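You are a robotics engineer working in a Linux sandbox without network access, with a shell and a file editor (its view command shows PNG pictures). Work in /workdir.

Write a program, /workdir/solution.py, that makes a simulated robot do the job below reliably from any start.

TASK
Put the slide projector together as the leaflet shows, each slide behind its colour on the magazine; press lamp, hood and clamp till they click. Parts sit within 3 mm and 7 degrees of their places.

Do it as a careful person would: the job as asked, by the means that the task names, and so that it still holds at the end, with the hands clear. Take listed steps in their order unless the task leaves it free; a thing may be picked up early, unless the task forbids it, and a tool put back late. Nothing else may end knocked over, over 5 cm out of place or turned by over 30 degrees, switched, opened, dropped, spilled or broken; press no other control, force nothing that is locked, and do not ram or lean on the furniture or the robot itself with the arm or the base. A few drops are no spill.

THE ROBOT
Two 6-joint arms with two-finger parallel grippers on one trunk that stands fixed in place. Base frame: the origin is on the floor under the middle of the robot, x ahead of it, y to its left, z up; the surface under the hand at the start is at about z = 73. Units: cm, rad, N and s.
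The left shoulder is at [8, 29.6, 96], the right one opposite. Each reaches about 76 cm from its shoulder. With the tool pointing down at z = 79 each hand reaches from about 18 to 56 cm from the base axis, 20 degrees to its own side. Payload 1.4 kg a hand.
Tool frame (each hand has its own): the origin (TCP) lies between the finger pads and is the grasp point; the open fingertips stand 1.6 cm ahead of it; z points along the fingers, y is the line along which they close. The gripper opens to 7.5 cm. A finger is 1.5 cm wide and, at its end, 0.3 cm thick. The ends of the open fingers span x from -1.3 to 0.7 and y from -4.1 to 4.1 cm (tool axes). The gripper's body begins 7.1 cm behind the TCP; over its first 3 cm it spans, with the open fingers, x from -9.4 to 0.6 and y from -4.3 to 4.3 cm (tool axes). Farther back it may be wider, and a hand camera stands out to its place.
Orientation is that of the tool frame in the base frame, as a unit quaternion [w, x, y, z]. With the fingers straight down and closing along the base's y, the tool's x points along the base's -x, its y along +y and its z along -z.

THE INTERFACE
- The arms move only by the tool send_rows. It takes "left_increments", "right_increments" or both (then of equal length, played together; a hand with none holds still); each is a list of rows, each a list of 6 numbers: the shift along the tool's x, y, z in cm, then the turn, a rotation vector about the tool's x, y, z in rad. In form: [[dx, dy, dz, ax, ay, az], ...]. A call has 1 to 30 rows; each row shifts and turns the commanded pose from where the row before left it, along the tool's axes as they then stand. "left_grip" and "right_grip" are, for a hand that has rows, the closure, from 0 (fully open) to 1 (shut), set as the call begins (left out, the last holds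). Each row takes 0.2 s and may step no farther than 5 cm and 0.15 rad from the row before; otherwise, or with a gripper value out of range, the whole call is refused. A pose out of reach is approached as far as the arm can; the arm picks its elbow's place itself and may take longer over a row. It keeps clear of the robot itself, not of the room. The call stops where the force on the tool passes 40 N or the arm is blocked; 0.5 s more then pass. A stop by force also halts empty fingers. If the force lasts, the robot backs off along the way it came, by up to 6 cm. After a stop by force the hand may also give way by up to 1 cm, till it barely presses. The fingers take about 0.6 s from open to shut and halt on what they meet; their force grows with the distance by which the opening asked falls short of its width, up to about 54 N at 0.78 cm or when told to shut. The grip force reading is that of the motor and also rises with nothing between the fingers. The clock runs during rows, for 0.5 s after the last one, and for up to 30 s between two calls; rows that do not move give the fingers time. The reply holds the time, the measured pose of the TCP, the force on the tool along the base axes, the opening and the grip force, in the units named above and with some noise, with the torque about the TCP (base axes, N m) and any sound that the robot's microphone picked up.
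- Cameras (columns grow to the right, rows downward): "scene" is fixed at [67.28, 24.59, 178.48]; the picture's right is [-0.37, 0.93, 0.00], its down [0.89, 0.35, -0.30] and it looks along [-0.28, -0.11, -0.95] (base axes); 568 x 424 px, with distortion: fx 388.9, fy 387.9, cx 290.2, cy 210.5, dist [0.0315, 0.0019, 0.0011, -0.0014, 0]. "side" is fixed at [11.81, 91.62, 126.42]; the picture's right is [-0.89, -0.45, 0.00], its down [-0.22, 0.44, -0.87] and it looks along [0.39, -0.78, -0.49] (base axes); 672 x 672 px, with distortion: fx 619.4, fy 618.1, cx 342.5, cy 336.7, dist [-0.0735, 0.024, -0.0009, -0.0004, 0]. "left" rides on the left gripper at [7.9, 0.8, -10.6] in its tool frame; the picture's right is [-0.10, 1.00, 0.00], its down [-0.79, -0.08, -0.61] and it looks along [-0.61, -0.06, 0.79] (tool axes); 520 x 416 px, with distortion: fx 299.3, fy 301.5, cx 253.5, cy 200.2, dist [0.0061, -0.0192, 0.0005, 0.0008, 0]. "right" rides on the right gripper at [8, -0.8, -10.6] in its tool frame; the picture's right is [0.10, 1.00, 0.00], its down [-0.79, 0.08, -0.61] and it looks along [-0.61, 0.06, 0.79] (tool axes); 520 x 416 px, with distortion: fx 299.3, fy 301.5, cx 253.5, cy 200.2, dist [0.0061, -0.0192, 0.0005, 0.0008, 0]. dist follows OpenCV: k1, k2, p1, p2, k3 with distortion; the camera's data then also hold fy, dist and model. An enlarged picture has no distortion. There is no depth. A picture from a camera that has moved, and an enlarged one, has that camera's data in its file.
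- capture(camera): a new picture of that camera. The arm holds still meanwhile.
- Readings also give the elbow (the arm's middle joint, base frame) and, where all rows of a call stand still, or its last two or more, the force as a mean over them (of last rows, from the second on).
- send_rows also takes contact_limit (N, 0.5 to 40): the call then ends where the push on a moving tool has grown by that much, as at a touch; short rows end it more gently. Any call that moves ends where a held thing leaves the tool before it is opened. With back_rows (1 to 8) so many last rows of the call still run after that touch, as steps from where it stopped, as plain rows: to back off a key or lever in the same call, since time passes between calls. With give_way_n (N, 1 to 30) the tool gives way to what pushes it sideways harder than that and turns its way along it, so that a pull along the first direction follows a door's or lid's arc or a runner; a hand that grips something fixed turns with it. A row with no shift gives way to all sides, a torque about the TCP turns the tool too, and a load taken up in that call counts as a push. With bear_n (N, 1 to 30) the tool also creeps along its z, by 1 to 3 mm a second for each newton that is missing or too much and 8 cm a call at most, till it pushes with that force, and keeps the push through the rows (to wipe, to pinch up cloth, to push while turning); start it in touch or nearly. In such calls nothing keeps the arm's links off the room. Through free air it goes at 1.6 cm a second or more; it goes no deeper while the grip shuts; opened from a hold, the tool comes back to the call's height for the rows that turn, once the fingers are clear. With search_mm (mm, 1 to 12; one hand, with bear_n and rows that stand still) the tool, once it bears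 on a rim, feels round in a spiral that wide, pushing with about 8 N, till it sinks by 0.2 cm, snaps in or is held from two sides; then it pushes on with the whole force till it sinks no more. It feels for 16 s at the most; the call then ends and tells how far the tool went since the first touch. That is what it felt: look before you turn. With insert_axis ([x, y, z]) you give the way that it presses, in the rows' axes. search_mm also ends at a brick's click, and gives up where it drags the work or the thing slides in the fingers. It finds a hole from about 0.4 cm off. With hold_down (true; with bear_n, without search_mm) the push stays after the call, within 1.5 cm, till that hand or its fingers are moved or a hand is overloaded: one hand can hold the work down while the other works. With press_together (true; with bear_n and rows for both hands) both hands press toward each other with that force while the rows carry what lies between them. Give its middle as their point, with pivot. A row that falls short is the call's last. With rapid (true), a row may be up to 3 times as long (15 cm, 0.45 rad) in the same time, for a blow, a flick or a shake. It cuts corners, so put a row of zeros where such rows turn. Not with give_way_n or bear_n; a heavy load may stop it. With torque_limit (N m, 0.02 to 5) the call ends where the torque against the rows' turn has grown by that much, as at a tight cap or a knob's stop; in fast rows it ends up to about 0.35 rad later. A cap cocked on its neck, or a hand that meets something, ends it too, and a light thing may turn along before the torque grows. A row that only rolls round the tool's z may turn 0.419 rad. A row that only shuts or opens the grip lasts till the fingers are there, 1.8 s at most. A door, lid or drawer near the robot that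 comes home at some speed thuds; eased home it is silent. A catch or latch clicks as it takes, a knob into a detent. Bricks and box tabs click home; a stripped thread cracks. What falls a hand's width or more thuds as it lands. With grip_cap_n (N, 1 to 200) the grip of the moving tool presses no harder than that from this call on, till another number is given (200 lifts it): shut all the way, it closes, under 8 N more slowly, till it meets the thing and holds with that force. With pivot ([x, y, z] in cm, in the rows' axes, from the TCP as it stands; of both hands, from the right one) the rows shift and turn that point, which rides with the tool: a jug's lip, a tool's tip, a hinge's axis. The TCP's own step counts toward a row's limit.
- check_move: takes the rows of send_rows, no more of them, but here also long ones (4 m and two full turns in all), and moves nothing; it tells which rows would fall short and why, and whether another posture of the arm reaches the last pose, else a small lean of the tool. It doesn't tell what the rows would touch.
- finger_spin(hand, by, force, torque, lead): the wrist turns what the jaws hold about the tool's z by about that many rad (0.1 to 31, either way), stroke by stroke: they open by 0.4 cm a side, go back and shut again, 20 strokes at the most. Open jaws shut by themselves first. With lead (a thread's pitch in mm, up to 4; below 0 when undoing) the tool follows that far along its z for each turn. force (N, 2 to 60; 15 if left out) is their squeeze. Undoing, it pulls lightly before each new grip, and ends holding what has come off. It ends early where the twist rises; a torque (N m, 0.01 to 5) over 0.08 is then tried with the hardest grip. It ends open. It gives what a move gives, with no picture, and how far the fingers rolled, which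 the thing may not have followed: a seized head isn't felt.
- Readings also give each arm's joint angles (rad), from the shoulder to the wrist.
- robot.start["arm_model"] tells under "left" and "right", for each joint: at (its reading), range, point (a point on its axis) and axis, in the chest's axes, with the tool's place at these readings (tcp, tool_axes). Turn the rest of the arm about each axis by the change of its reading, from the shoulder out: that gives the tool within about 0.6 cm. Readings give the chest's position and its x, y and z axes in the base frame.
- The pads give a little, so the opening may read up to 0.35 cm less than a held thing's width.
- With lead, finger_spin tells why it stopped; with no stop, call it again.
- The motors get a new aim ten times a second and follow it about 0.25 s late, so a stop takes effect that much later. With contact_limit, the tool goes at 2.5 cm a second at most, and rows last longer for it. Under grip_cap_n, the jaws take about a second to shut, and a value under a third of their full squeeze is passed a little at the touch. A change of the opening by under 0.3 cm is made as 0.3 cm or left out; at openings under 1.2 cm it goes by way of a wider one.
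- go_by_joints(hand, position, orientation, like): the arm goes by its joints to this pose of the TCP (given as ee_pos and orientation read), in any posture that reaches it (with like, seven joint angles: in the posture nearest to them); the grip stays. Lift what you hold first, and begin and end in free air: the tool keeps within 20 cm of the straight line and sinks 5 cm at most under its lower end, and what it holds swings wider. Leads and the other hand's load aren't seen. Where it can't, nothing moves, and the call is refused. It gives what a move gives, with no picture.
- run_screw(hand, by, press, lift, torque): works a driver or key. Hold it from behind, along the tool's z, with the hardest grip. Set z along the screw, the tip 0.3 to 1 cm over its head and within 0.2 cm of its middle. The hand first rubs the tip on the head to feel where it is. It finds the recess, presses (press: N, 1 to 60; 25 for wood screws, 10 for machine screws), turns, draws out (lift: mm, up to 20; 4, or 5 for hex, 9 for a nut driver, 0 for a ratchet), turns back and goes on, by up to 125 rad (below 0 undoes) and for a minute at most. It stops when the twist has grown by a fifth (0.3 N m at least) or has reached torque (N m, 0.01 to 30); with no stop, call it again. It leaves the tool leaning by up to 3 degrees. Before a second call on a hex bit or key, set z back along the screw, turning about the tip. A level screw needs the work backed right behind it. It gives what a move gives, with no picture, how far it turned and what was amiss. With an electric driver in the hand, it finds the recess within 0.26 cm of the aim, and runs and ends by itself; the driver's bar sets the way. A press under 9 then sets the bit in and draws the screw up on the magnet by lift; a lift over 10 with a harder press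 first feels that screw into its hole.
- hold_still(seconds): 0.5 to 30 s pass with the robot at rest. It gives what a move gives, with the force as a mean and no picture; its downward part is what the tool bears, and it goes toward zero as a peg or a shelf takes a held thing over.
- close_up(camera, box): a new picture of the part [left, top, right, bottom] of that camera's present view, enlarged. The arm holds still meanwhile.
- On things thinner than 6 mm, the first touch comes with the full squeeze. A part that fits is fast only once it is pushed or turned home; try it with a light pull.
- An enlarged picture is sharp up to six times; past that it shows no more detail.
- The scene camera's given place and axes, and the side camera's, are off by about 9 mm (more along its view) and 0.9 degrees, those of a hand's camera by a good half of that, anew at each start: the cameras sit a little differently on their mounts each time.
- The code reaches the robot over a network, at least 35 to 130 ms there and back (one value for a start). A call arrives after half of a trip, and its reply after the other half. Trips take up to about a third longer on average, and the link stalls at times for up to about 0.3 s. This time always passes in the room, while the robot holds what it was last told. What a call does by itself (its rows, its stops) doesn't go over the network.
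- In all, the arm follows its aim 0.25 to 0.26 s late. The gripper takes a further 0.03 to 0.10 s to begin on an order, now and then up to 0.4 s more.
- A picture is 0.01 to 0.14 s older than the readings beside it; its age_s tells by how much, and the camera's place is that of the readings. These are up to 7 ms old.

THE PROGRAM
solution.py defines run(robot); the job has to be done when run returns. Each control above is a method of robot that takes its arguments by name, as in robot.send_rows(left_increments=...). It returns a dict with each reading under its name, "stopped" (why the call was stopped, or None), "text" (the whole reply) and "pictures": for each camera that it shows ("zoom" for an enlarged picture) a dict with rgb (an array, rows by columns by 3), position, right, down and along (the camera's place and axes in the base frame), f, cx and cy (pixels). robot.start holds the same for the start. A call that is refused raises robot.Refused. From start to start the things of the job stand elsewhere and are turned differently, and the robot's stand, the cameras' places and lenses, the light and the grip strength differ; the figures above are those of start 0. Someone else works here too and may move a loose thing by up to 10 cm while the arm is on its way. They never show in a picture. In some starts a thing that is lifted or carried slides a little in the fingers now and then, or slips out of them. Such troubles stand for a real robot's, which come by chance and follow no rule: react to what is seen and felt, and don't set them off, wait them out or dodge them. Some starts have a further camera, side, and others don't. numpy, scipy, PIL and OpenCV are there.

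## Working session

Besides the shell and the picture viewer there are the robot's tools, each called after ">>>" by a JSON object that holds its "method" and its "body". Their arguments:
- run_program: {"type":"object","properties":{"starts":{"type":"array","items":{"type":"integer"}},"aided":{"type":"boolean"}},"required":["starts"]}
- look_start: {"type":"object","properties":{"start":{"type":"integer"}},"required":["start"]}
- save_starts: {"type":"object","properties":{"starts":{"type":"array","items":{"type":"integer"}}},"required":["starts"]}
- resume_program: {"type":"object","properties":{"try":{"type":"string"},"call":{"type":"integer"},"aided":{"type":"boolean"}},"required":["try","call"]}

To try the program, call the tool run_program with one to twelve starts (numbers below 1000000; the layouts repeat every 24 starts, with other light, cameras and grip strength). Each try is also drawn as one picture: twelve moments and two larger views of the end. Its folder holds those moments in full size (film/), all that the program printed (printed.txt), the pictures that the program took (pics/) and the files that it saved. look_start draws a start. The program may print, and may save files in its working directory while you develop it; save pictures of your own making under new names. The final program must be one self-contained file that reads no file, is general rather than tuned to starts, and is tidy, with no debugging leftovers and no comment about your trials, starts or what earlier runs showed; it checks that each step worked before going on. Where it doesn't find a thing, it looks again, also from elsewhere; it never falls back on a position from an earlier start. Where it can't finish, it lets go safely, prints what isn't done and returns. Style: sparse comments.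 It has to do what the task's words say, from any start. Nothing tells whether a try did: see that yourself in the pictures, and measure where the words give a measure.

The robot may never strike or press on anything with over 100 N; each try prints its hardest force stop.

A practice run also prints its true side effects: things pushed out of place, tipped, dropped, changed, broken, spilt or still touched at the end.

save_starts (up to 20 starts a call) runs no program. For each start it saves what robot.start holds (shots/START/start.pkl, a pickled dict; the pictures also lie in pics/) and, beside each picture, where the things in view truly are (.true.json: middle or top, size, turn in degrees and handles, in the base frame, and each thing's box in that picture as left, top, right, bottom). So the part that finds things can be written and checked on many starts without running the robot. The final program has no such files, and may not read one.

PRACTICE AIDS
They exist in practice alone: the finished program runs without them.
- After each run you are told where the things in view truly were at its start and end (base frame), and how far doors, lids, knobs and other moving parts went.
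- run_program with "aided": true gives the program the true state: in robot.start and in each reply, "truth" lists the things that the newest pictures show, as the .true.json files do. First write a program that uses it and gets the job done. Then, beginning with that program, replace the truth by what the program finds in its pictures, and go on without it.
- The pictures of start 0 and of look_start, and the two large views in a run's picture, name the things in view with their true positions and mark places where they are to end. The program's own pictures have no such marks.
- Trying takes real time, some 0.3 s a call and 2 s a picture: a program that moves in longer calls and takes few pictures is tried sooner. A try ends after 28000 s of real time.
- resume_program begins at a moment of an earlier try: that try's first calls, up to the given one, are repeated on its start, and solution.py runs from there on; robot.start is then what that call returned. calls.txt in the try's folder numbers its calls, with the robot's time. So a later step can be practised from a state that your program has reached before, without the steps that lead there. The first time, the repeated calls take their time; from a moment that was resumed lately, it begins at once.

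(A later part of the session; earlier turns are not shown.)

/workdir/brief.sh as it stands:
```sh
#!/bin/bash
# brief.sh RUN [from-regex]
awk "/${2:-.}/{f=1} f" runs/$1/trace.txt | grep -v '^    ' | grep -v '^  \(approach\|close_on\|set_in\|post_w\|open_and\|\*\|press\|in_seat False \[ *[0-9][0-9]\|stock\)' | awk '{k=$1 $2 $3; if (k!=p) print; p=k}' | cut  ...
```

```bash
cd /workdir && cat src/plan.py
```

```text
DOWN = np.diag([-1.0, 1, -1])


def hand_points():
    """Points on the hand: place at zero opening, the side of the finger they move with, and the room they need."""
    out = []
    for z in [*np.arange(1.55, -3, -0.38), *np.arange(-3.5, -7, -0.9)]:
        back, thick = np.interp(-z, [-1.55, 5.3], [-0.6, -9.4]), np.interp(-z, [-1.55, 1.1, 5.3], [0.3, 0.8, 2.4])
        for x in np.linspace(0.7, back, int((0.7 - back) / (0.4 if z > -3 else 1.0)) + 2):
            room = 0.13 + 0.06 * max(-z, 0)
            out += [(x, s * y, z, s, room) for s in SIGNS for y in (max(-0.03 * z, 0), thick)]
    out += [(x, y, z, 0, 0.7) for x in np.linspace(-9.4, 0.7, 6) for y in np.linspace(-4.3, 4.3, 6) for z in (-7.1, -9)]
    out += [(x - 4.4, y, z, 0, 0.9) for z, r in ((-11, 3.2), (-13.5, 3.2), (-16, 4), (-18.5, 4.2), (-21, 4.2), (-25, 4)) for x, y in circle(r, n=10)]
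    out += [(x, 0, -12.4, 0, 1.2) for x in (0, 2, 4, 6)] + [(-9.3, y, -11, 0, 0.7) for y in (-1.6, 1.6)]
    out += [(8.7 + x, y, -12.1 + z, 0, 0.6) for x, z in circle(1.5, n=4) for y in (-1.8, 0, 1.8)]
    out = np.array(out)
    out = out[bunched(out[:, :3] + np.outer(out[:, 3], 9 * EY))]
    return out[:, :3], out[:, 3], out[:, 4]


HAND, FINGER_SIDE, ROOM = hand_points()
PAD = (FINGER_SIDE != 0) & (np.abs(HAND[:, 1]) < 0.06) & (HAND[:, 2] > -1.5)
HULL = HAND[ConvexHull(HAND).vertices]
TIGHT, SWAY = 0.5 * ROOM - 0.05, 0.02 * np.maximum(-HAND[:, 2], 0)


def hand_at(opening):
    return HAND + np.outer(FINGER_SIDE * opening / 2, EY)


def clearance(T, points, room, scene, limit=0.3):
    """For each pose, the least distance from the table and from the things that its points keep beyond their room; exact up to limit."""
    T, fill = np.float32(T).reshape(-1, 4, 4), np.minimum(np.arange(-(-len(points) // BUNCH) * BUNCH), len(points) - 1).reshape(-1, BUNCH)
    points, room = np.float32(points)[fill], np.broadcast_to(np.float32(room), len(points))[fill]
    middle = (points.min(1) + points.max(1)) / 2
    size = (np.linalg.norm(points - middle[:, None], axis=2) + room).max(1) + limit
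    centres, least = middle @ T[:, :3, :3].transpose(0, 2, 1) + T[:, None, :3, 3], np.full(len(T), limit, np.float32)
    i, j = np.nonzero(centres[..., 2] < TOP + size)
    np.minimum.at(least, i, ((points[j] @ T[i, 2, :3, None])[..., 0] + T[i, 2, 3:] - TOP - room[j]).min(1))
    i, j = np.nonzero((centres[..., 2] < TOP + 14 + size) & (least > -1)[:, None])
    low, high = (centres[i, j] - size[j, None]).T.copy(), (centres[i, j] + size[j, None]).T.copy()
    for model, pose in scene:
        corners = apply(pose, model.corners)
        k = np.flatnonzero(np.all([(high[n] > corners[:, n].min()) & (low[n] < corners[:, n].max()) for n in range(3)], 0))
        if len(k):
            gaps = model.distance(apply(inv(pose), centres[i[k], j[k]]))
            k = k[(gaps < size[j[k]] + 0.1) & (least[i[k]] > -0.1)]
            local = np.float32(inv(pose)) @ T[i[k]]
            P = points[j[k]] @ local[:, :3, :3].transpose(0, 2, 1) + local[:, None, :3, 3]
            np.minimum.at(least, i[k], (model.distance(P) - room[j[k]]).min(1))
    return least


def raised(T, way):
    out = T.copy()
    out[..., :3, 3] += way
    return out


def way_out(T):
    """The direction in which open fingers leave a part: between straight up and straight back."""
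    y, z = T[..., :3, 1], T[..., :3, 2]
    return unit(EZ - y * y[..., 2:] - z)


class Grasps:
    """The ways of holding one kind of part: tool poses in the part's frame, with width and cost."""

    def __init__(self, poses, widths, costs):
        self.poses, self.widths, self.costs = map(np.array, (poses, widths, costs))

    @classmethod
    def around(cls, model, families):
        """Each family is a closing axis, a width, points on the part, spots on the pads that meet them, and a cost."""
        poses, widths, costs = [], [], []
        for axis, width, anchors, spots, cost in families:
            first = np.cross(axis, EZ if abs(axis[2]) < 0.5 else EX)
            zs = [rot(axis, a) @ first for a in np.radians(np.arange(0, 360, 7.5))]
            R = np.array([np.column_stack([np.cross(s * axis, z), s * axis, z]) for z in zs for s in SIGNS])
            for x, z, least, dearer in spots:
                T = np.array([frame(r, anchor - r @ [x, 0, z]) for anchor in anchors for r in R])
                gaps = model.distance(hand_at(width + 0.3) @ T[:, :3, :3].transpose(0, 2, 1) + T[:, None, :3, 3])
                touch = np.minimum(*[(gaps[:, PAD & (FINGER_SIDE == s)] < 0.28).sum(1) for s in SIGNS])
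                good = ((gaps - np.where(FINGER_SIDE, 0.05, ROOM)).min(1) > 0) & (touch >= least)
                lever = np.linalg.norm(np.cross(T[:, :3, 3] + z * T[:, :3, 2] - model.centre, axis)[:, :2], axis=1)
                poses.append(T[good])
                widths.append(np.full(good.sum(), width))
                costs.append((cost + dearer + 2.0 / np.maximum(touch, 1) + 0.04 * lever)[good])
        return cls(*map(np.concatenate, (poses, widths, costs)))


FULL, TIP, CORNERS = [(-0.2, 0.75, 5, 0)], [(0.05, 1.1, 3, 0.4)], [(0.55, 1.4, 1, 0.6), (-0.45, 1.4, 1, 0.6)]


def plate_grasps(thickness, inset, edge_cost):
    ring = [(0, y, z) for y in (-inset, 0, inset) for z in (-inset, 0, inset) if y or z]
    along, spots = (-1.6, -0.8, 0, 0.8, 1.6), FULL + TIP + CORNERS
    return [(EX, thickness, ring, FULL, 0), (EY, 5.0, [(0, 0, v) for v in along], spots, edge_cost), (EZ, 5.0, [(0, v, 0) for v in along], spots, edge_cost)]


def spins(axis, count):
    return [turn(axis, 2 * np.pi * k / count) for k in range(count)]


FAMILIES = {
    'lamp': [(EY, 2.2, [(0, 0, z) for z in (2.6, 3.2, 3.8, 4.5)], FULL + TIP, 0), (EZ, 6.0, [(0, 0, 3.0)], FULL + TIP, 1.0)],
    'mirror': plate_grasps(0.6, 1.6, 0.6), 'filter': plate_grasps(0.4, 1.6, 0.6), 'condenser': plate_grasps(0.78, 2.0, 0),
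    **{c: plate_grasps(0.3, 1.65, 1.5) for c in LABELS},
    'hood': [(EY, 2.9, [(x, 0, z) for x in (-4.1, -3, -1.8, -0.5, 1, 2.2) for z in (7.7, 8.05)], FULL + TIP, 0)],
    'lens': [(EY, 3.82, [(x, 0, 0) for x in (-1.6, -1, -0.5, 0, 0.4)], FULL + TIP, 0), (EY, 4.36, [(2.7, 0, 0)], FULL + TIP, 0.5),
             (EY, 4.3, [(3.4, 0, 0), (-3.3, 0, 0)], FULL + TIP, 0.7)],
    'clamp': [(EY, 5.38, [(x, 0, z) for x in (-0.6, 0, 0.6) for z in (0.9, 1.6, 2.3, 3.1)], FULL, 0),
              *[(EY, 0.7, [(x, s * 2.34, z) for x in (-0.6, 0.6) for z in (0.9, 1.7)], FULL + TIP, 1) for s in SIGNS],
              (EZ, 0.64, [(x, y, 3.45) for x in (-0.6, 0.6) for y in (-1, 0, 1)], FULL + TIP, 1),
              (EZ, 3.77, [(x, s * 2.34, 1.885) for x in (-0.5, 0.5) for s in SIGNS], FULL, 1),
              (EX, 2.46, [(0, y, 3.2) for y in (-2.2, 0, 2.2)], FULL + TIP, 0.5)],
    'magazine': [(EY, 5.67, [(x, 0, 1.7) for x in (-4, -2, 0, 2, 4)], FULL, 0), (EX, 0.32, [(-5.5, y, 1.8) for y in (-0.6, 0.6)], FULL, 1.5),
                 *[(EY, 0.9, [(x, s * 2.38, 1.6) for x in (-2.25, -0.75, 0.75, 2.25)], FULL, 0.7) for s in SIGNS]],
    'projector': [(EX, 0.8, [(GATE_X, AXIS_Y + y, 8.7) for y in (-2.4, -1.2, 0, 1.2, 2.4)], FULL, 0),
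                  (EY, 6.4, [(GATE_X, AXIS_Y, 6.2)], FULL, 1.5), (EY, 6.4, [(GATE_X, AXIS_Y, 8.2)], FULL, 2.0)]}
SQUARE = [a @ b for a in spins(EX, 4) for b in spins(EZ, 2)]
ALIKE = {'lamp': spins(EZ, 36), 'lens': spins(EX, 36), 'mirror': spins(EX, 4), 'filter': SQUARE, 'condenser': SQUARE, 'clamp': spins(EZ, 2),
         'hood': [np.eye(4)], 'magazine': [np.eye(4)], **{c: [a @ b for a in spins(EX, 2) for b in spins(EZ, 2)] for c in LABELS}}
ROUND = {'lamp': EZ, 'lens': EX}
STANDS = {'lamp': [turn(EY, np.pi / 2)], 'lens': [np.eye(4)], 'hood': [np.eye(4)], 'magazine': [np.eye(4)],
          'condenser': [*spins(EX, 4), *spins(EY, 4)[1::2]], 'clamp': spins(EY, 4), **{c: spins(EY, 4)[1::2] for c in ('mirror', 'filter', *LABELS)}}
HOLDERS = [(tray, (x, HOLDER_Y, BOARD + 2.5), half, 1.9) for tray, slots in (('optics tray', OPTICS_HOLDERS), ('slide tray', SLIDE_HOLDERS)) for x, half in slots]
HOLDERS += [('projector', (x, AXIS_Y, AXIS_Z), half, 2.5) for x, half in SLOTS.values()]
PICK_GAP, DROP_GAP, BACK_OFF, REGRASP = 0.45, 0.28, 5.0, 2.5


@lru_cache(None)
def grasps_of(kind):
    return Grasps.around(MODELS[kind], FAMILIES[kind])


def ease(arm, T, lift):
    """The cost of working at tool poses: infinite out of reach, least upright and well within it."""
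    q, spare, free = arm.solve(T)
    cost = np.full(len(T), np.inf)
    k = np.flatnonzero((spare > 0.5) & (free > 0.06))
    for way in (lift * EZ, BACK_OFF * way_out(T[k])) if len(k) else ():
        _, more_spare, more_free = arm.solve(raised(T[k], way))
        spare[k], free[k] = np.minimum(spare[k], more_spare + 0.3), np.minimum(free[k], more_free + 0.02)
    tips = T[:, :2, 3:] + T[:, :2, :3] @ np.array([arm.kin.wrist, (10, 0, -12), (0, 0, 1.5)]).T - arm.kin.base[:2, None]
    k = (spare > 0.5) & (free > 0.06) & (tips[:, 0, 0] > 8) & (np.linalg.norm(tips, axis=1) > [15, 13, 16]).all(1)
    cost[k] = (np.maximum(1.2 - spare / 3, 0) ** 2 + np.maximum(1 - free / 0.25, 0) ** 2 + 2.0 * (1 + T[:, 2, 2]) ** 2 + 0.5 * (1 + T[:, 2, 2]))[k]
    return cost


class Station:
    """Like poses of a part at one place, with the cost of each grasp there, by arm, in the best of them."""

    def __init__(self, kind, poses, gaps=PICK_GAP, extra=0.0, holder=None, stops=(1.0,), skews=0.0):
        self.model, self.poses, self.holder, self.stops = MODELS[kind], np.array(poses), holder, stops
        self.gaps, self.extra, self.skews = [np.broadcast_to(x, len(poses)) for x in (gaps, extra, skews)]

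    def estimate(self, arms, grasps):
        """Costs by arm, pose and grasp, with nothing in the way but the table."""
        T = (self.poses[:, None] @ grasps.poses).reshape(-1, 4, 4)
        cost, k = np.full((len(arms), len(T)), np.inf), np.flatnonzero(T[:, 2, 2] < -0.3)
        k = k[(T[k, 2, :3] @ HULL.T).min(1) + T[k, 2, 3] > TOP - 0.15]
        cost[:, k] = [ease(arm, T[k], max(self.stops[0] + 1, 3)) for arm in arms] if len(k) else 0
        return cost.reshape(len(arms), len(self.poses), -1) + self.extra[:, None]

    def rate(self, arms, scene, grasps, itself=(), room=ROOM):
        T = (self.poses[:, None] @ grasps.poses).reshape(-1, 4, 4)
        opening = np.minimum(grasps.widths + 2 * self.gaps[:, None], 7.5).ravel()
        cost = self.estimate(arms, grasps).reshape(len(arms), -1)
        for width in np.unique(opening):
            k, least = np.flatnonzero((opening == width) & np.isfinite(cost).any(0)), NEAR
            for back, up in ((0, 0.2), (1.2, 0), (2.8, 0), (BACK_OFF, 0), (0, 2.5)):
                least = np.minimum(least, clearance(raised(T[k], back * way_out(T[k]) + up * EZ), hand_at(width), room, [*scene, *itself * (up < 1)]))
                cost[:, k[least <= 0]] = np.inf
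                k, least = k[least > 0], least[least > 0]
            cost[:, k] += 0.8 * np.maximum(1 - np.minimum(least, clearance(raised(T[k], 0.2 * EZ), hand_at(width), room + SWAY, scene)) / 0.3, 0)
        cost = cost.reshape(len(arms), len(self.poses), -1)
        self.grasps, self.cost, self.best = grasps, cost.min(1), cost.argmin(1)
        return self

    def tool(self, a, g):
        k = self.best[a, g]
        return self.poses[k] @ self.grasps.poses[g], min(self.grasps.widths[g] + 2 * self.gaps[k], 7.5)


def lying(thing):
    """The pose of a thing; a round one is spun so that its y axis is level."""
    T, axis = thing.pose, ROUND.get(thing.kind)
    level = np.cross(EZ, T[:3, :3] @ axis) if axis is not None else np.zeros(3)
    return T @ frame(Rot.align_vectors([axis, unit(level) @ T[:3, :3]], [axis, EY])[0].as_matrix()) if np.linalg.norm(level) > 0.3 else T


def twists(kind):
    return [turn(ROUND[kind], a) for a in np.radians([0, 25, -25, 180, 155, 205])] if kind in ROUND else [np.eye(4)]


def swung(thing, angle):
    """The poses of a thing turned on the spot: about its middle and, if it is round, about either end."""
    ends = [s * 0.7 * thing.model.radius * thing.pose[:3, :3] @ ROUND[thing.kind] for s in SIGNS if thing.kind in ROUND]
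    return [shift(P) @ turn(EZ, angle) @ shift(-P) @ lying(thing) @ S for P in thing.centre + [np.zeros(3), *ends] for S in twists(thing.kind)]


def start_station(thing, rough):
    """Where a part is taken; if rough, also with the fingers barely open, or askew so that they turn it as they close."""
    poses = [lying(thing) @ S for S in (ALIKE[thing.kind] if thing.kind in ROUND else [np.eye(4)])]
    ways = [(T, PICK_GAP, 0, 0) for T in poses] + [(T, 0.24, 1.0, 0) for T in poses if rough]
    if rough and thing.parent is None:
        ways += [(T, 0.5 + 3 * a, 1.5 + 4 * a * a, s * a) for a in np.radians([12, 24, 36, 48]) for s in SIGNS for T in swung(thing, s * a)]
    poses, gaps, extra, skews = zip(*ways)
    return Station(thing.kind, poses, gaps, extra, skews=skews)


def resting(model, R, P):
    return frame(R, P - [*(R @ model.centre)[:2], (model.points @ R[2]).min()])


def on_table(world, P, margin):
    return cv2.pointPolygonTest(np.float32(world.outline[:, :2]), (float(P[0]), float(P[1])), True) > margin


def free_spots(world, thing, scene, count=8):
    """Level places, well inside the table or a tray, that are far from everything and handy for an arm."""
    size = np.sort(thing.model.high.max(0) - thing.model.centre)[1]
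    ring = np.column_stack([circle(size + 0.3, n=8), np.zeros(8)])
    spots = [(x, y, level) for x in np.arange(27, 64, 2.0) for y in np.arange(-58, 74, 2.0) for level in [world.level([x, y, TOP])]
             if on_table(world, (x, y), size + 3) and (world.level(ring + [x, y, TOP]) == level).all()]
    T, room = np.array([shift(p) for p in spots]), np.zeros(len(spots))
    for radius in [0.4 * size, *(size + np.arange(0, 8))]:
        points = np.array([(x, y, z + 0.25 * max(radius - size, 0)) for x, y in circle(radius, n=int(4 * radius) + 4) for z in (0.7, 2.5)])
        free = clearance(T, points, 0.55, scene) > 0
        T, room = (T[free], room[free]) if radius <= size + 0.1 else (T, room + free * (room >= radius - size - 1.1))
    spots, chosen = T[:, :3, 3], []
    for n, arm in enumerate(world.arms):
        reach = np.linalg.norm(spots[:, :2] - arm.kin.base[:2], axis=1)
        for P in spots[np.argsort(np.maximum(reach - 50, 0) ** 2 / 25 + np.maximum(34 - reach, 0) + 0.08 * np.linalg.norm(spots - thing.centre, axis=1) - room)]:
            if len(chosen) < count * (n + 1) and all(np.linalg.norm(P - Q) > 5 for Q in chosen):
                chosen.append(P)
    return chosen


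def rests(world, thing, scene):
    """Stations at which a part can be put down to be taken anew."""
    kind, model, skin, out = thing.kind, thing.model, thing.model.skin(0.8), []
    for P in free_spots(world, thing, scene):
        poses = np.array([resting(model, (heading @ S)[:3, :3], P) for S in STANDS[kind] for heading in spins(EZ, 18)])
        room = clearance(raised(poses, 1.0 * EZ), skin, 0.8, scene)
        far = 0.015 * np.linalg.norm(P - thing.centre) + 1.0 * (P[2] > TOP + BOARD + 1)
        for T in poses[room > 0]:
            if (world.level(apply(T, 0.3 * model.centre + 0.7 * model.corners)) == P[2]).all():
                out.append(Station(kind, [T @ S for S in twists(kind)], extra=far))
    for name, place, half, stop in HOLDERS:
        if name in world.things and kind in PLATES and 0.06 < half - model.high[0, 0] < 0.2:
            T = world[name].pose @ shift(place)
            if clearance(raised(T, 1.0 * EZ), skin, 0.5, world.scene([thing, world[name]]))[0] > 0:
                out += [Station(kind, [T @ S], DROP_GAP, 0.5 + (name == 'projector'), world[name], (stop,)) for S in SQUARE]
    return out


class Move:
    """One pick and place: the arm, the grasp, the two stations and the cost of all that is still to do."""

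    def __init__(self, a, g, first, second, cost):
        self.a, self.g, self.first, self.second, self.cost = a, g, first, second, cost


def cheapest(cost):
    return np.unravel_index(cost.argmin(), cost.shape)


def shortlist(grasps, stations, ends):
    """For each turn of the tool, the grasps that best suit a way of resting together with another one or with an end."""
    ways = {tuple(s.poses[0][2, :3].round(1)): s for s in stations}.values()
    T = [s.poses[:, None] @ grasps.poses for s in ways]
    low = [(P[..., 2, :3] @ HULL.T).min(-1) + P[..., 2, 3] - (s.model.points @ s.poses[0][2, :3]).min() - s.poses[0][2, 3] for s, P in zip(ways, T)]
    stands = [np.where((h > -0.05) & (P[..., 2, 2] < -0.3), 3 * np.maximum(0.3 - h, 0), np.inf).min(0) for h, P in zip(low, T)]
    turns = np.unique(np.column_stack([grasps.poses[:, :3, 1:3].reshape(-1, 6), grasps.widths]).round(2) + 0.0, axis=0, return_inverse=True)[1].ravel()
    wanted = []
    for first, second in product(stands, [*stands, *ends]):
        cost = first + second + grasps.costs
        order = np.argsort(cost)[:np.isfinite(cost).sum()]
        wanted.append(order[np.unique(turns[order], return_index=True)[1]])
    return np.unique(np.concatenate(wanted))


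def connect(world, thing, start, goal, scene, room=ROOM):
    """The first move of the cheapest way between two rated stations, with up to three rests in between."""
    arms, grasps = world.arms, start.grasps
    taking, leaving = start.cost + grasps.costs, goal.cost + grasps.costs
    a, g = cheapest(taking + goal.cost)
    direct = Move(a, g, start, goal, taking[a, g] + goal.cost[a, g])
    if direct.cost <= taking.min() + leaving.min() + REGRASP:
        return direct
    stations = rests(world, thing, scene)
    if not stations:
        return direct
    wanted = shortlist(grasps, stations, [*start.cost, *goal.cost])
    some = Grasps(grasps.poses[wanted], grasps.widths[wanted], grasps.costs[wanted])
    cost, rated = np.float32([s.estimate(arms, some).min(1) for s in stations]), set()
    while True:
        holding, waiting = [leaving[:, wanted]], []
        for _ in range(3):
            waiting.append((cost + holding[-1]).min((1, 2)) + REGRASP)
            holding.append((cost + waiting[-1][:, None, None]).min(0) + some.costs)
        level, a, g = cheapest(total := np.array(holding[1:]) + start.cost[:, wanted])
        if total.min() >= direct.cost - 0.2:
            return direct
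        path = [(cost[:, a, g] + waiting[level]).argmin()]
        for n in range(level, 0, -1):
            path.append((cost[(slice(None), *cheapest(cost[path[-1]] + holding[n]))] + waiting[n - 1]).argmin())
        if rated.issuperset(path):
            return Move(a, wanted[g], start, stations[path[0]].rate(arms, scene, grasps, (), room), total.min())
        for k in set(path) - rated:
            cost[k] = stations[k].rate(arms, scene, some, (), room).cost
            rated.add(k)


def plan_pick(world, thing, goal, bias):
    """How to take a part on its way to a goal; bias gives extra costs by arm and grasp."""
    arms, scene, grasps = world.arms, world.scene([thing]), grasps_of(thing.kind)
    goal.rate(arms, scene, grasps)
    for rough in (False, True):
        start = start_station(thing, rough).rate(arms, scene, grasps, [(thing.model, thing.pose)])
        start.cost += bias
        move = connect(world, thing, start, goal, scene)
        if move.cost < 11:
            break
    return move


def in_hand(world, thing, more=None):
    """A station that allows only the present hold, which comes first among its grasps."""
    arm, start = thing.parent, Station(thing.kind, [thing.pose])
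    parts = [Grasps([inv(thing.local)], [arm.width], [0]), *([more] if more else [])]
    start.grasps = Grasps(*[np.concatenate([getattr(g, k) for g in parts]) for k in ('poses', 'widths', 'costs')])
    start.cost = np.full((2, len(start.grasps.poses)), np.inf)
    start.cost[world.arms.index(arm), 0] = 0
    return start


def plan_rest(world, thing):
    """The easiest place to put a held part down."""
    a, start, scene = world.arms.index(thing.parent), in_hand(world, thing), world.scene([thing])
    moves = [Move(a, 0, start, s, s.rate(world.arms, scene, start.grasps, (), TIGHT - 0.1).cost[a, 0]) for s in rests(world, thing, scene)]
    return min(moves, key=lambda move: move.cost, default=Move(a, 0, start, start, np.inf))


def plan_place(world, thing, goal, firm):
    """Where to take a part as it now lies in the hand; straight to the goal only if the hold is firm."""
    start, scene = in_hand(world, thing, grasps_of(thing.kind)), world.scene([thing])
    goal.rate(world.arms, scene, start.grasps, (), TIGHT).cost[:, 0] += 0 if firm else np.inf
    move = connect(world, thing, start, goal, scene, TIGHT)
    return move if np.isfinite(move.cost) else plan_rest(world, thing)


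# Where the hands work on the projector: the line along which they close, their points, and their most lean.
WORK = {'filter': (EX, [(-11, AXIS_Y, 9), (-0.6, AXIS_Y, 9)], 40), 'hood': (EY, [(HOOD_X, AXIS_Y, 12), (HOOD_X, AXIS_Y, 17)], 24),
        'clamp': (EY, [(CRADLE_X, AXIS_Y, 8), (CRADLE_X, AXIS_Y, 10)], 40), 'magazine': (EY, [(*WELL, 6)], 32),
        'red': (EX, [(-3.5, WELL[1], 9), (5.5, WELL[1], 9)], 40)}


def plan_pull(world, done):
    """The way along the table that would bring the projector within easier reach, if one is worth it."""
    projector = world['projector']
    steps = np.array([(-x, y, 0) for x in np.arange(0, 22.0) for y in np.arange(-10, 11, 2.0)])
    along = lambda ways: raised(np.tile(projector.pose, (len(ways), 1, 1)), ways)
    cost = 0.05 * np.linalg.norm(steps, axis=1) + 0.7 * steps.any(1)
    for name in set(WORK) - set(done):
        axis, points, most = WORK[name]
        turns = [rot(axis, a) @ rot(EZ, np.pi * (k + axis[0] / 2)) @ DOWN for a in np.radians(np.arange(-most, most + 1, 8)) for k in (0, 1)]
        T = along(steps)[:, None, None] @ np.array([[frame(R, P) for P in points] for R in turns])
        strains = np.array([ease(arm, T.reshape(-1, 4, 4), 3).reshape(T.shape[:3]).max(2).min(1) for arm in world.arms])
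        strains[np.argmax([np.linalg.norm(arm.kin.base - world.things.get(name, projector).centre) for arm in world.arms])] += 1.2
        cost += np.minimum(strains.min(0), 4)
    corners, scene = rectangle(-13.2, 13.2, -8.5, 8.5), world.scene([projector, *world.riders(projector)])
    rim = np.vstack([lift(np.linspace(a, b, 36), z) for a, b in zip(corners, np.roll(corners, 1, 0)) for z in (0.6, 2.4)])
    for step in steps[np.argsort(cost)]:
        if not step.any():
            return None
        path = along(np.outer(np.linspace(0, 1, 20), step))
        room = clearance(path, rim, 0, scene, 0.55)
        if room.min() > room[0] - 0.12 and room[5:].min() > 0.05 and all(on_table(world, P, 0.5) for P in apply(path[-1], lift(corners, 0))):
            return step


def plan_haul(world, step, bias):
    """How to hold the projector for a pull."""
    projector, grasps = world['projector'], grasps_of('projector')
    start = Station('projector', [projector.pose]).rate(world.arms, world.scene([projector]), grasps, [(projector.model, projector.pose)])
    end = Station('projector', [raised(projector.pose, step)]).rate(world.arms, world.scene([projector, *world.riders(projector)]), grasps)
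    cost = start.cost + end.cost + grasps.costs + bias
    return Move(*cheapest(cost), start, end, cost.min())
```

```bash
cd /workdir && echo 70; ./brief.sh 023_start70 '== hood' | head -40; echo 71;  ./brief.sh 023_start71 '== hood' | head -60
```

```text
70
 == hood (call 755, t=1652.8)
  plan_pick L g=0 w=2.90 cost=inf skew=0 tilts 0>0  0.4s
there is no way to take the hood
found missing []
  plan_pick L g=0 w=2.90 cost=inf skew=0 tilts 0>0  0.4s
there is no way to take the hood
found missing []
  plan_pick L g=0 w=2.90 cost=inf skew=0 tilts 0>0  0.4s
there is no way to take the hood
found missing []
  plan_pick L g=0 w=2.90 cost=inf skew=0 tilts 0>0  0.4s
there is no way to take the hood
found missing []
  plan_pick L g=0 w=2.90 cost=inf skew=0 tilts 0>0  0.4s
there is no way to take the hood
found missing []
  plan_pick L g=0 w=2.90 cost=inf skew=0 tilts 0>0  0.4s
there is no way to take the hood
found missing []
  plan_pick L g=0 w=2.90 cost=inf skew=0 tilts 0>0  0.4s
there is no way to take the hood
found missing []
  plan_pick L g=0 w=2.90 cost=inf skew=0 tilts 0>0  0.4s
there is no way to take the hood
found missing []
  plan_pick L g=0 w=2.90 cost=inf skew=0 tilts 0>0  0.4s
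there is no way to take the hood
found missing []
  plan_pick L g=0 w=2.90 cost=inf skew=0 tilts 0>0  0.4s
there is no way to take the hood
found missing []
  plan_pick L g=0 w=2.90 cost=inf skew=0 tilts 0>0  0.4s
there is no way to take the hood
found missing []
  plan_pick L g=0 w=2.90 cost=inf skew=0 tilts 0>0  0.4s
there is no way to take the hood
found missing []
  plan_pick L g=0 w=2.90 cost=inf skew=0 tilts 0>0  0.4s
there is no way to take the hood
found missing []
71
 == hood (call 197, t=428.7)
  plan_pick L g=231 w=2.90 cost=5.40 skew=36 tilts 60>60  0.1s
  plan_place L g=0 w=2.96 cost=0.89 skew=0 tilts 0>61  0.0s
the projector is not where it was
found missing []
  plan_place L g=0 w=2.96 cost=0.88 skew=0 tilts 0>61  0.0s
the projector is not where it was
found missing []
  plan_place L g=0 w=2.96 cost=0.88 skew=0 tilts 0>61  0.0s
the projector is not where it was
found missing []
  plan_place L g=0 w=2.96 cost=0.88 skew=0 tilts 0>61  0.0s
the projector is not where it was
found missing []
  plan_place L g=0 w=2.96 cost=0.88 skew=0 tilts 0>61  0.0s
the projector is not where it was
found missing []
  plan_place L g=0 w=2.96 cost=0.88 skew=0 tilts 0>61  0.0s
the projector is not where it was
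found missing []
  plan_place L g=0 w=2.96 cost=0.88 skew=0 tilts 0>61  0.0s
the projector is not where it was
found missing []
  plan_place L g=0 w=2.96 cost=0.88 skew=0 tilts 0>61  0.0s
the projector is not where it was
found missing []
  plan_place L g=0 w=2.96 cost=0.88 skew=0 tilts 0>61  0.0s
the projector is not where it was
found missing []
  plan_place L g=0 w=2.96 cost=0.88 skew=0 tilts 0>61  0.0s
the projector is not where it was
found missing []
  plan_place L g=0 w=2.96 cost=0.88 skew=0 tilts 0>61  0.0s
the projector is not where it was
found missing []
  plan_place L g=0 w=2.96 cost=0.88 skew=0 tilts 0>61  0.0s
the projector is not where it was
found missing []
  plan_place L g=0 w=2.96 cost=0.88 skew=0 tilts 0>61  0.0s
the projector is not where it was
found missing []
  plan_place L g=0 w=2.96 cost=0.88 skew=0 tilts 0>61  0.0s
the projector is not where it was
found missing []
  plan_place L g=0 w=2.96 cost=0.88 skew=0 tilts 0>61  0.0s
the projector is not where it was
found missing []
  plan_place L g=0 w=2.96 cost=0.88 skew=0 tilts 0>61  0.0s
the projector is not where it was
found missing []
the hood could not be fitted
  finish (call 400)
Not done: hood, lens, clamp, magazine, red, orange, yellow, green, blue, purple, white
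cpu 93 calls 413
```

```bash
cd /workdir && echo 66; ./brief.sh 023_start66 '== hood' | head -50; echo 64;  ./brief.sh 023_start64 '== hood' | head -30; grep -n "hood" src/models.py
```

```text
66
 == hood (call 245, t=553.8)
  plan_pick L g=8 w=2.90 cost=10.36 skew=-48 tilts 60>60 via [61.  48.  73.8] up [0. 0. 1.] 0.2s
the fingers did not close on the hood
found lens[73.5 -1.3 75.2] missing []
  plan_pick L g=658 w=2.90 cost=11.26 skew=48 tilts 60>60 via [47.01 60.   73.  ] up [0. 0. 1.] 0.2s
  plan_pick L g=203 w=2.90 cost=10.51 skew=-36 tilts 68>68 via [61.  48.  73.8] up [0. 0. 1.] 0.2s
the left arm was stopped: stopped in row 1 (left hand): the held thing left the tool; the commanded pose is now the measured one
found hood[71.2 46.6 77.5] missing []
  plan_pick L g=0 w=2.90 cost=inf skew=0 tilts 0>0  0.0s
there is no way to take the hood
found missing []
  plan_pick L g=0 w=2.90 cost=inf skew=0 tilts 0>0  0.1s
there is no way to take the hood
found missing []
  plan_pick L g=0 w=2.90 cost=inf skew=0 tilts 0>0  0.0s
there is no way to take the hood
found missing []
  plan_pick L g=0 w=2.90 cost=inf skew=0 tilts 0>0  0.0s
there is no way to take the hood
found missing []
  plan_pick L g=0 w=2.90 cost=inf skew=0 tilts 0>0  0.0s
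there is no way to take the hood
found missing []
  plan_pick L g=0 w=2.90 cost=inf skew=0 tilts 0>0  0.0s
there is no way to take the hood
found missing []
  plan_pick L g=0 w=2.90 cost=inf skew=0 tilts 0>0  0.1s
there is no way to take the hood
found missing []
  plan_pick L g=0 w=2.90 cost=inf skew=0 tilts 0>0  0.0s
there is no way to take the hood
found missing []
  plan_pick L g=0 w=2.90 cost=inf skew=0 tilts 0>0  0.0s
there is no way to take the hood
found missing []
  plan_pick L g=0 w=2.90 cost=inf skew=0 tilts 0>0  0.1s
there is no way to take the hood
found missing []
  plan_pick L g=0 w=2.90 cost=inf skew=0 tilts 0>0  0.0s
there is no way to take the hood
found missing []
  plan_pick L g=0 w=2.90 cost=inf skew=0 tilts 0>0  0.1s
there is no way to take the hood
found missing []
  plan_pick L g=0 w=2.90 cost=inf skew=0 tilts 0>0  0.0s
there is no way to take the hood
found missing []
  plan_pick L g=0 w=2.90 cost=inf skew=0 tilts 0>0  0.0s
there is no way to take the hood
found missing []
64
 == hood (call 217, t=479.9)
  plan_pick L g=631 w=2.90 cost=7.10 skew=48 tilts 61>60  0.3s
the fingers did not close on the hood
found missing []
  plan_pick L g=631 w=2.90 cost=8.63 skew=48 tilts 61>60  0.3s
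the fingers did not close on the hood
found missing []
  plan_pick L g=588 w=2.90 cost=9.64 skew=-36 tilts 61>60 via [41. 50. 73.] up [0. 0. 1.] 0.3s
  plan_pick L g=276 w=2.90 cost=5.31 skew=36 tilts 51>52  0.1s
the fingers did not close on the hood
found missing []
  plan_pick L g=561 w=2.90 cost=5.22 skew=36 tilts 59>60  0.1s
  plan_place L g=0 w=2.96 cost=1.17 skew=0 tilts 0>64  0.0s
  in_seat True [0.03 0.16 0.32] [-5.74  3.99  3.16]
  clicked True
  in_seat True [0.05 0.11 0.35] [-5.76  3.99  3.11]
 == lens (call 336, t=731.4)
  plan_pick R g=184 w=3.82 cost=1.04 skew=0 tilts 24>22  0.3s
  plan_place R g=0 w=3.69 cost=0.06 skew=0 tilts 0>22  0.2s
  in_seat True [ 0.06 -0.02  0.15] [9.01 4.05 6.28]
 == clamp (call 368, t=809.8)
  plan_pick R g=302 w=5.38 cost=1.34 skew=0 tilts 42>37  0.1s
  plan_place R g=0 w=5.15 cost=0.35 skew=0 tilts 0>38  0.1s
  in_seat True [0.04 0.01 1.61] [8.45 3.95 5.26]
  clicked True
  in_seat True [ 0.09 -0.11  1.48] [8.49 3.99 5.14]
 == magazine (call 411, t=905.2)
  plan_pick R g=355 w=5.67 cost=0.65 skew=0 tilts 15>15  0.1s
  plan_place R g=0 w=5.64 cost=0.52 skew=0 tilts 0>15  0.0s
  in_seat True [0.06 0.02 0.17] [ 1.04 -4.84  3.02]
79:def hood_model():
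125:    'projector': projector_model(), 'magazine': magazine_model(), 'lens': lens_model(), 'hood': hood_model(),
```

```bash
cd /workdir && cat src/models.py; cat src/kin.py | sed -n 55,120p
```

```text
COLOURS = {
    'unknown': (100, 100, 100), 'glass': (100, 100, 100), 'table': (62, 78, 66), 'wood': (134, 110, 75),
    'deck': (93, 97, 97), 'dark': (47, 47, 45), 'finger': (56, 55, 52), 'china': (178, 174, 157),
    'cream': (151, 146, 125), 'beige': (129, 116, 87), 'steel': (134, 133, 123), 'brass': (133, 105, 44),
    'bulb': (141, 138, 124), 'scarlet': (133, 63, 54), 'filter': (70, 109, 74), 'paper': (194, 188, 168),
    'red': (143, 64, 53), 'orange': (174, 105, 57), 'yellow': (175, 149, 61), 'green': (70, 105, 68),
    'blue': (59, 78, 115), 'purple': (89, 64, 105), 'white': (172, 168, 154)}
PAINTS = {name: k for k, name in enumerate(COLOURS)}
LABELS = ('red', 'orange', 'yellow', 'green', 'blue', 'purple', 'white')
PLATES = ('mirror', 'filter', 'condenser', *LABELS)
SIGNS = (-1, 1)
DECK, AXIS_Y, AXIS_Z, BOARD = 3.0, 4.0, 6.3, 0.8
SLOTS = {'mirror': (-11.0, 0.38), 'rear': (-5.0, 0.48), 'filter': (-2.8, 0.28), 'front': (-0.6, 0.48)}
SOCKET_X, HOOD_X, GATE_X, CRADLE_X, WELL = -8.1, -5.7, 2.6, 8.4, (1.0, -4.8)
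OPTICS_HOLDERS = ((-7.5, 0.38), (-2.5, 0.48), (2.5, 0.48), (7.5, 0.28))
SLIDE_HOLDERS = tuple((3.0 * k, 0.23) for k in range(-3, 4))
SLIDE_SLOTS = 1.5 * np.arange(-3, 4)
HOLDER_Y, RING, LENS_REST, LENS_OFFSET = -10.5, (5.0, -0.5), (-4.55, 9.52), 0.58


def slot(x, y, half, foot, top, paint, cut):
    out = []
    for s in SIGNS:
        inner = y + s * 2.58
        out.append(bevelled(x - half - 0.26, x + half + 0.26, inner, inner + s * 0.26, foot, top, 0.2, (0, 0, cut, 0), paint))
        out += [bevelled(x + t * half, x + t * (half + 0.26), y + s * 2.15, inner, foot, top, 0.2, (cut, 0, 0, 0), paint) for t in SIGNS]
    return out


def cradle(x, y, foot, bed, top, paint):
    out = [box(x + t * 1.28, x + t * 2.11, y - 1.96, y + 1.96, foot, bed, paint) for t in SIGNS]
    return out + [bevelled(x + t * 1.28, x + t * 2.11, y + s * 1.96, y + s * 2.71, foot, top, 0.22, (0.19, 0.19, 0.17, 0), paint)
                  for s in SIGNS for t in SIGNS]


def fence(x, y, a, b, top, paint):
    out = [bevelled(x + s * a, x + s * (a + 0.4), y - b - 0.4, y + b + 0.4, DECK, top, 0.24, (0.22, 0, 0, 0), paint) for s in SIGNS]
    return out + [bevelled(x - a, x + a, y + s * b, y + s * (b + 0.4), DECK, top, 0.24, (0, 0, 0.22, 0), paint) for s in SIGNS]


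def disc(radius, level, paint, axis=2, centre=(0, 0), height=0.01):
    return lathe([(level, radius), (level + height, radius)], paint, axis, centre)


def projector_model():
    y = AXIS_Y
    out = [rounded(-13.5, 13.5, -8.8, 8.8, 0, DECK, 1.2, 0.25, 'deck', steps=6)]
    for x, half in SLOTS.values():
        out += [box(x - half, x + half, y - 2.58, y + 2.58, DECK, 3.8, 'dark'), *slot(x, y, half, DECK, 5.8, 'dark', 0.11)]
    out += [disc(1.41, DECK, 'china', 2, (SOCKET_X, y), 1.4), disc(0.95, 4.4, 'glass', 2, (SOCKET_X, y))]
    for y0, y1, z0, z1 in ((-3.2, 3.2, DECK, 4.5), (-3.2, 3.2, 8.1, 9.6), (-3.2, -1.8, 4.5, 8.1), (1.8, 3.2, 4.5, 8.1)):
        out.append(rounded(GATE_X - 0.4, GATE_X + 0.4, y + y0, y + y1, z0, z1, 0.12, 0.12, 'dark'))
    out += cradle(CRADLE_X, y, DECK, 4.4, 6.5, 'deck')
    out += [box(CRADLE_X - 1.28, CRADLE_X + 1.28, y + s * 1.96, y + s * 2.71, DECK, 5.3, 'deck') for s in SIGNS]
    out += fence(HOOD_X, y, 6.67, 3.77, 3.6, 'deck') + fence(*WELL, 5.72, 2.9, 3.7, 'dark')
    return Model(out + [disc(0.22, DECK, 'steel', 2, (s * 12.4, v), 0.05) for s in SIGNS for v in (-7.7, -1.43)])


def magazine_model():
    a, b, inner_a, inner_b, floor = 5.66, 2.835, 5.34, 2.535, 0.375
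    out = [box(-inner_a, inner_a, -inner_b, inner_b, 0, floor, 'beige')]
    for s in SIGNS:
        out.append(box(s * inner_a, s * a, -b, b, 0, 2.6, 'beige'))
        out.append(bevelled(-inner_a, inner_a, s * inner_b, s * b, 0, 2.6, 0.15, (0, 0, 0.13, 0), 'beige'))
        for k in range(8):
            x0, x1 = max(1.5 * (k - 4) + 0.2, -inner_a), min(1.5 * (k - 3) - 0.2, inner_a)
            out.append(bevelled(x0, x1, s * 1.93, s * inner_b, floor, 2.57, 0.22, (0.22 * (k > 0), 0.22 * (k < 7), 0, 0), 'beige'))
    out.append(rounded(a - 0.2, a + 1.53, -0.98, 0.98, 1.36, 2.34, 0.15, 0.15, 'dark'))
    return Model(out + [box(x - 0.6, x + 0.6, -b - 0.01, -b, 0.89, 2.3, 'unknown') for x in SLIDE_SLOTS])


def lens_model():
    return Model([disc(2.145, -3.85, 'dark', 0, height=1.1), disc(1.91, -2.75, 'steel', 0, height=4.41),
                  disc(2.17, 1.7, 'dark', 0, height=2.15), disc(2.21, 2.46, 'scarlet', 0, height=0.31)])


def hood_model():
    vents = [box(x - 0.114, x + 0.114, s * 3.69, s * 3.7, 2.32, 5.33, 'dark') for s in SIGNS for x in -5.12 + 0.702 * np.arange(9)]
    return Model([box(-6.6, 6.6, -3.69, 3.69, 0, 6.8, 'cream'), rounded(-4.72, 2.86, -1.45, 1.45, 6.8, 8.56, 0.17, 0.17, 'dark', foot=False),
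                  disc(1.89, 6.6, 'glass', 0, (0, 3.3)), *vents])


def lamp_model():
    return Model([lathe([(0, 0.63), (0.15, 0.8), (1.69, 0.8)], 'brass'),
                  lathe([(1.69, 0.82), (2.08, 1.1), (5.02, 1.1)], 'bulb', edges='outline'),
                  lathe([(5.02, 1.09), (5.34, 1.09), (5.66, 0.92), (6.0, 0.66)], 'dark', edges='outline'), disc(1.092, 5.02, 'dark')])


def clamp_model():
    legs = [bevelled(-1.23, 1.23, s * 1.99, s * 2.69, 3.13, 0, 0.3, (0.18, 0.18, 0.2, 0), 'scarlet') for s in SIGNS]
    return Model([rounded(-1.23, 1.23, -2.69, 2.69, 3.13, 3.77, 0.04, 0.12, 'scarlet', foot=False), *legs])


def plate_model(half, paint, *windows):
    return Model([box(-half, half, -2.5, 2.5, -2.5, 2.5, paint), *windows])


def tray_model(holders):
    out = [prism(rectangle(-10.74, 10.74, -15, 15, 1.0, 6), 0, BOARD, 'wood')]
    for x, half in holders:
        out += slot(x, HOLDER_Y, half, BOARD, 2.15, 'wood', 0.01)
    if holders is OPTICS_HOLDERS:
        return Model(out + [disc(1.45, BOARD, 'wood', 2, RING, 1.3), disc(0.95, 2.1, 'glass', 2, RING)])
    return Model(out + (cradle(*LENS_REST, BOARD, 1.4, 3.3, 'wood') if holders else []))


FINGER = ((1.41, -0.51, -0.03, 0.26), (-1.09, -2.94, 0.1, 0.69), (-2.82, -4.33, 0.19, 1.36), (-4.32, -6.23, 0.27, 2.2), (-6.3, -9.4, 0.37, 2.4))


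@lru_cache(64)
def finger_model(opening):
    out = [box(-9.4, 0.75, -max(opening / 2 + 2.4, 4.3), max(opening / 2 + 2.4, 4.3), -10, -6.2, 'finger', 'none'),
           lathe([(-30, 4.2), (-10, 3.6)], 'finger', 2, (-4.4, 0), 'none'), box(-1, 10.2, -2, 2, -14, -11, 'finger', 'none')]
    for s in SIGNS:
        rings = [[(x, s * (opening / 2 + y), z) for x, y in ((0.69, inner), (back, inner), (back, outer), (0.69, outer))] for z, back, inner, outer in FINGER]
        out += [Solid(rings[k:k + 2], 'finger', 'outline' if k < 3 else 'none') for k in range(4)]
    return Model(out)


BULGE = lathe([(-0.75, 0.3), (-0.64, 1.2), (-0.4, 1.9), (0.4, 1.9), (0.64, 1.2), (0.75, 0.3)], 'glass', 0)
BEAM = Model([box(8, 18.4, -50, 50, 77, 88.5, 'unknown', 'none')])
MODELS = {
    'projector': projector_model(), 'magazine': magazine_model(), 'lens': lens_model(), 'hood': hood_model(),
    'lamp': lamp_model(), 'clamp': clamp_model(), 'condenser': plate_model(0.39, 'dark', BULGE),
    'mirror': plate_model(0.3, 'steel', disc(2.06, -0.31, 'dark', 0), disc(2.06, 0.3, 'glass', 0)),
    'filter': plate_model(0.2, 'filter', disc(2.06, -0.21, 'glass', 0, height=0.42)),
    'board': tray_model(()), 'optics tray': tray_model(OPTICS_HOLDERS), 'slide tray': tray_model(SLIDE_HOLDERS),
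    'leaflet': Model([prism(np.array([[0, 0], [15.3, 0], [15.2, 26.7]]), -21.1, 21.1, 'paper', 1)]),
    **{c: plate_model(0.15, c, box(-0.16, 0.16, -1.75, 1.75, -1.16, 1.16, 'glass')) for c in LABELS}}
    A = np.eye(6)
    A[:3, 3:] = np.cross(np.eye(3), np.subtract(end, start)).T
    return A


class Kinematics:
    """Closed-form model of one arm, with its sizes taken from the robot's own description."""

    def __init__(self, model, chest):
        keep = [0, 1, 3, 4, 5, 6]
        self.at = np.array(model['at'])[keep]
        self.range = np.array(model['range'])[keep]
        self.point = np.array(model['point'])[keep] + chest
        self.axis = unit(np.array(model['axis'])[keep])
        R = Rot.from_matrix(np.array(model['tool_axes']).T).as_matrix()
        self.tool = frame(R, np.array(model['tcp']) + chest)
        P, A = self.point, self.axis
        self.base = np.array([P[0, 0], P[0, 1], P[1, 2]])
        out = np.cross(A[1], EZ)
        self.azimuth = np.arctan2(out[1], out[0])
        self.spin = np.sign(A[0, 2])
        self.r0 = (P[1] - self.base) @ out
        upper, fore = P[2] - P[1], P[3] - P[2]
        self.l1, self.l2 = np.hypot(upper @ out, upper[2]), np.hypot(fore @ out, fore[2])
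        link = np.cross(A[4], A[3])
        link *= np.sign(link @ R[:, 2])
        self.l3 = (P[4] - P[3]) @ link
        self.wrist = apply(inv(self.tool), P[3] + self.l3 * link)
        self.zero = np.zeros(6)
        self.sign = np.array([self.spin, 1, 1, 1, np.sign(A[4] @ np.cross(link, A[1])), np.sign(A[5] @ R[:, 2])])
        self.zero = self.at - self._angles(self.tool[None])[0][0]

    def _angles(self, T):
        R, W = T[:, :3, :3], T[:, :3, 3] + T[:, :3, :3] @ self.wrist - self.base
        az = np.arctan2(W[:, 1], W[:, 0])
        out = np.stack([np.cos(az), np.sin(az), 0 * az], 1)
        side = np.cross(EZ, out)
        z = R[:, :, 2]
        pitch = np.arctan2((z * out).sum(1), z[:, 2]) % (2 * np.pi)
        lean = np.arcsin(np.clip((z * side).sum(1), -1, 1))
        ahead = np.cos(pitch)[:, None] * out - np.sin(pitch)[:, None] * EZ
        roll = np.arctan2((np.cross(ahead, R[:, :, 0]) * z).sum(1), (ahead * R[:, :, 0]).sum(1))
        r = np.hypot(W[:, 0], W[:, 1]) - self.r0 - self.l3 * np.sin(pitch)
        h = W[:, 2] - self.l3 * np.cos(pitch)
        d = np.hypot(r, h)
        bend = np.arccos(np.clip((d * d - self.l1 ** 2 - self.l2 ** 2) / (2 * self.l1 * self.l2), -1, 1))
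        first = np.arctan2(r, h) - np.arctan2(self.l2 * np.sin(bend), self.l1 + self.l2 * np.cos(bend))
        q = np.stack([az, first, bend, pitch - first - bend, lean, roll], 1) * self.sign + self.zero
        return q, self.l1 + self.l2 - d

    def solve(self, T):
        """Joint angles of poses, the reach left over (cm) and the distance from the nearest joint stop (rad)."""
        q, spare = self._angles(T.reshape(-1, 4, 4))
        free = np.minimum(q - self.range[:, 0], self.range[:, 1] - q).min(1)
        return (q, spare, free) if T.ndim == 3 else (q[0], spare[0], free[0])

    def chain(self, q):
        T, out = np.eye(4), []
        for a, p, d in zip(self.axis, self.point, np.asarray(q) - self.at):
            R = rot(a, d)
            T = T @ frame(R, p - R @ p)
            out.append(T)
        return out

    def forward(self, q):
        return self.chain(q)[-1] @ self.tool
```

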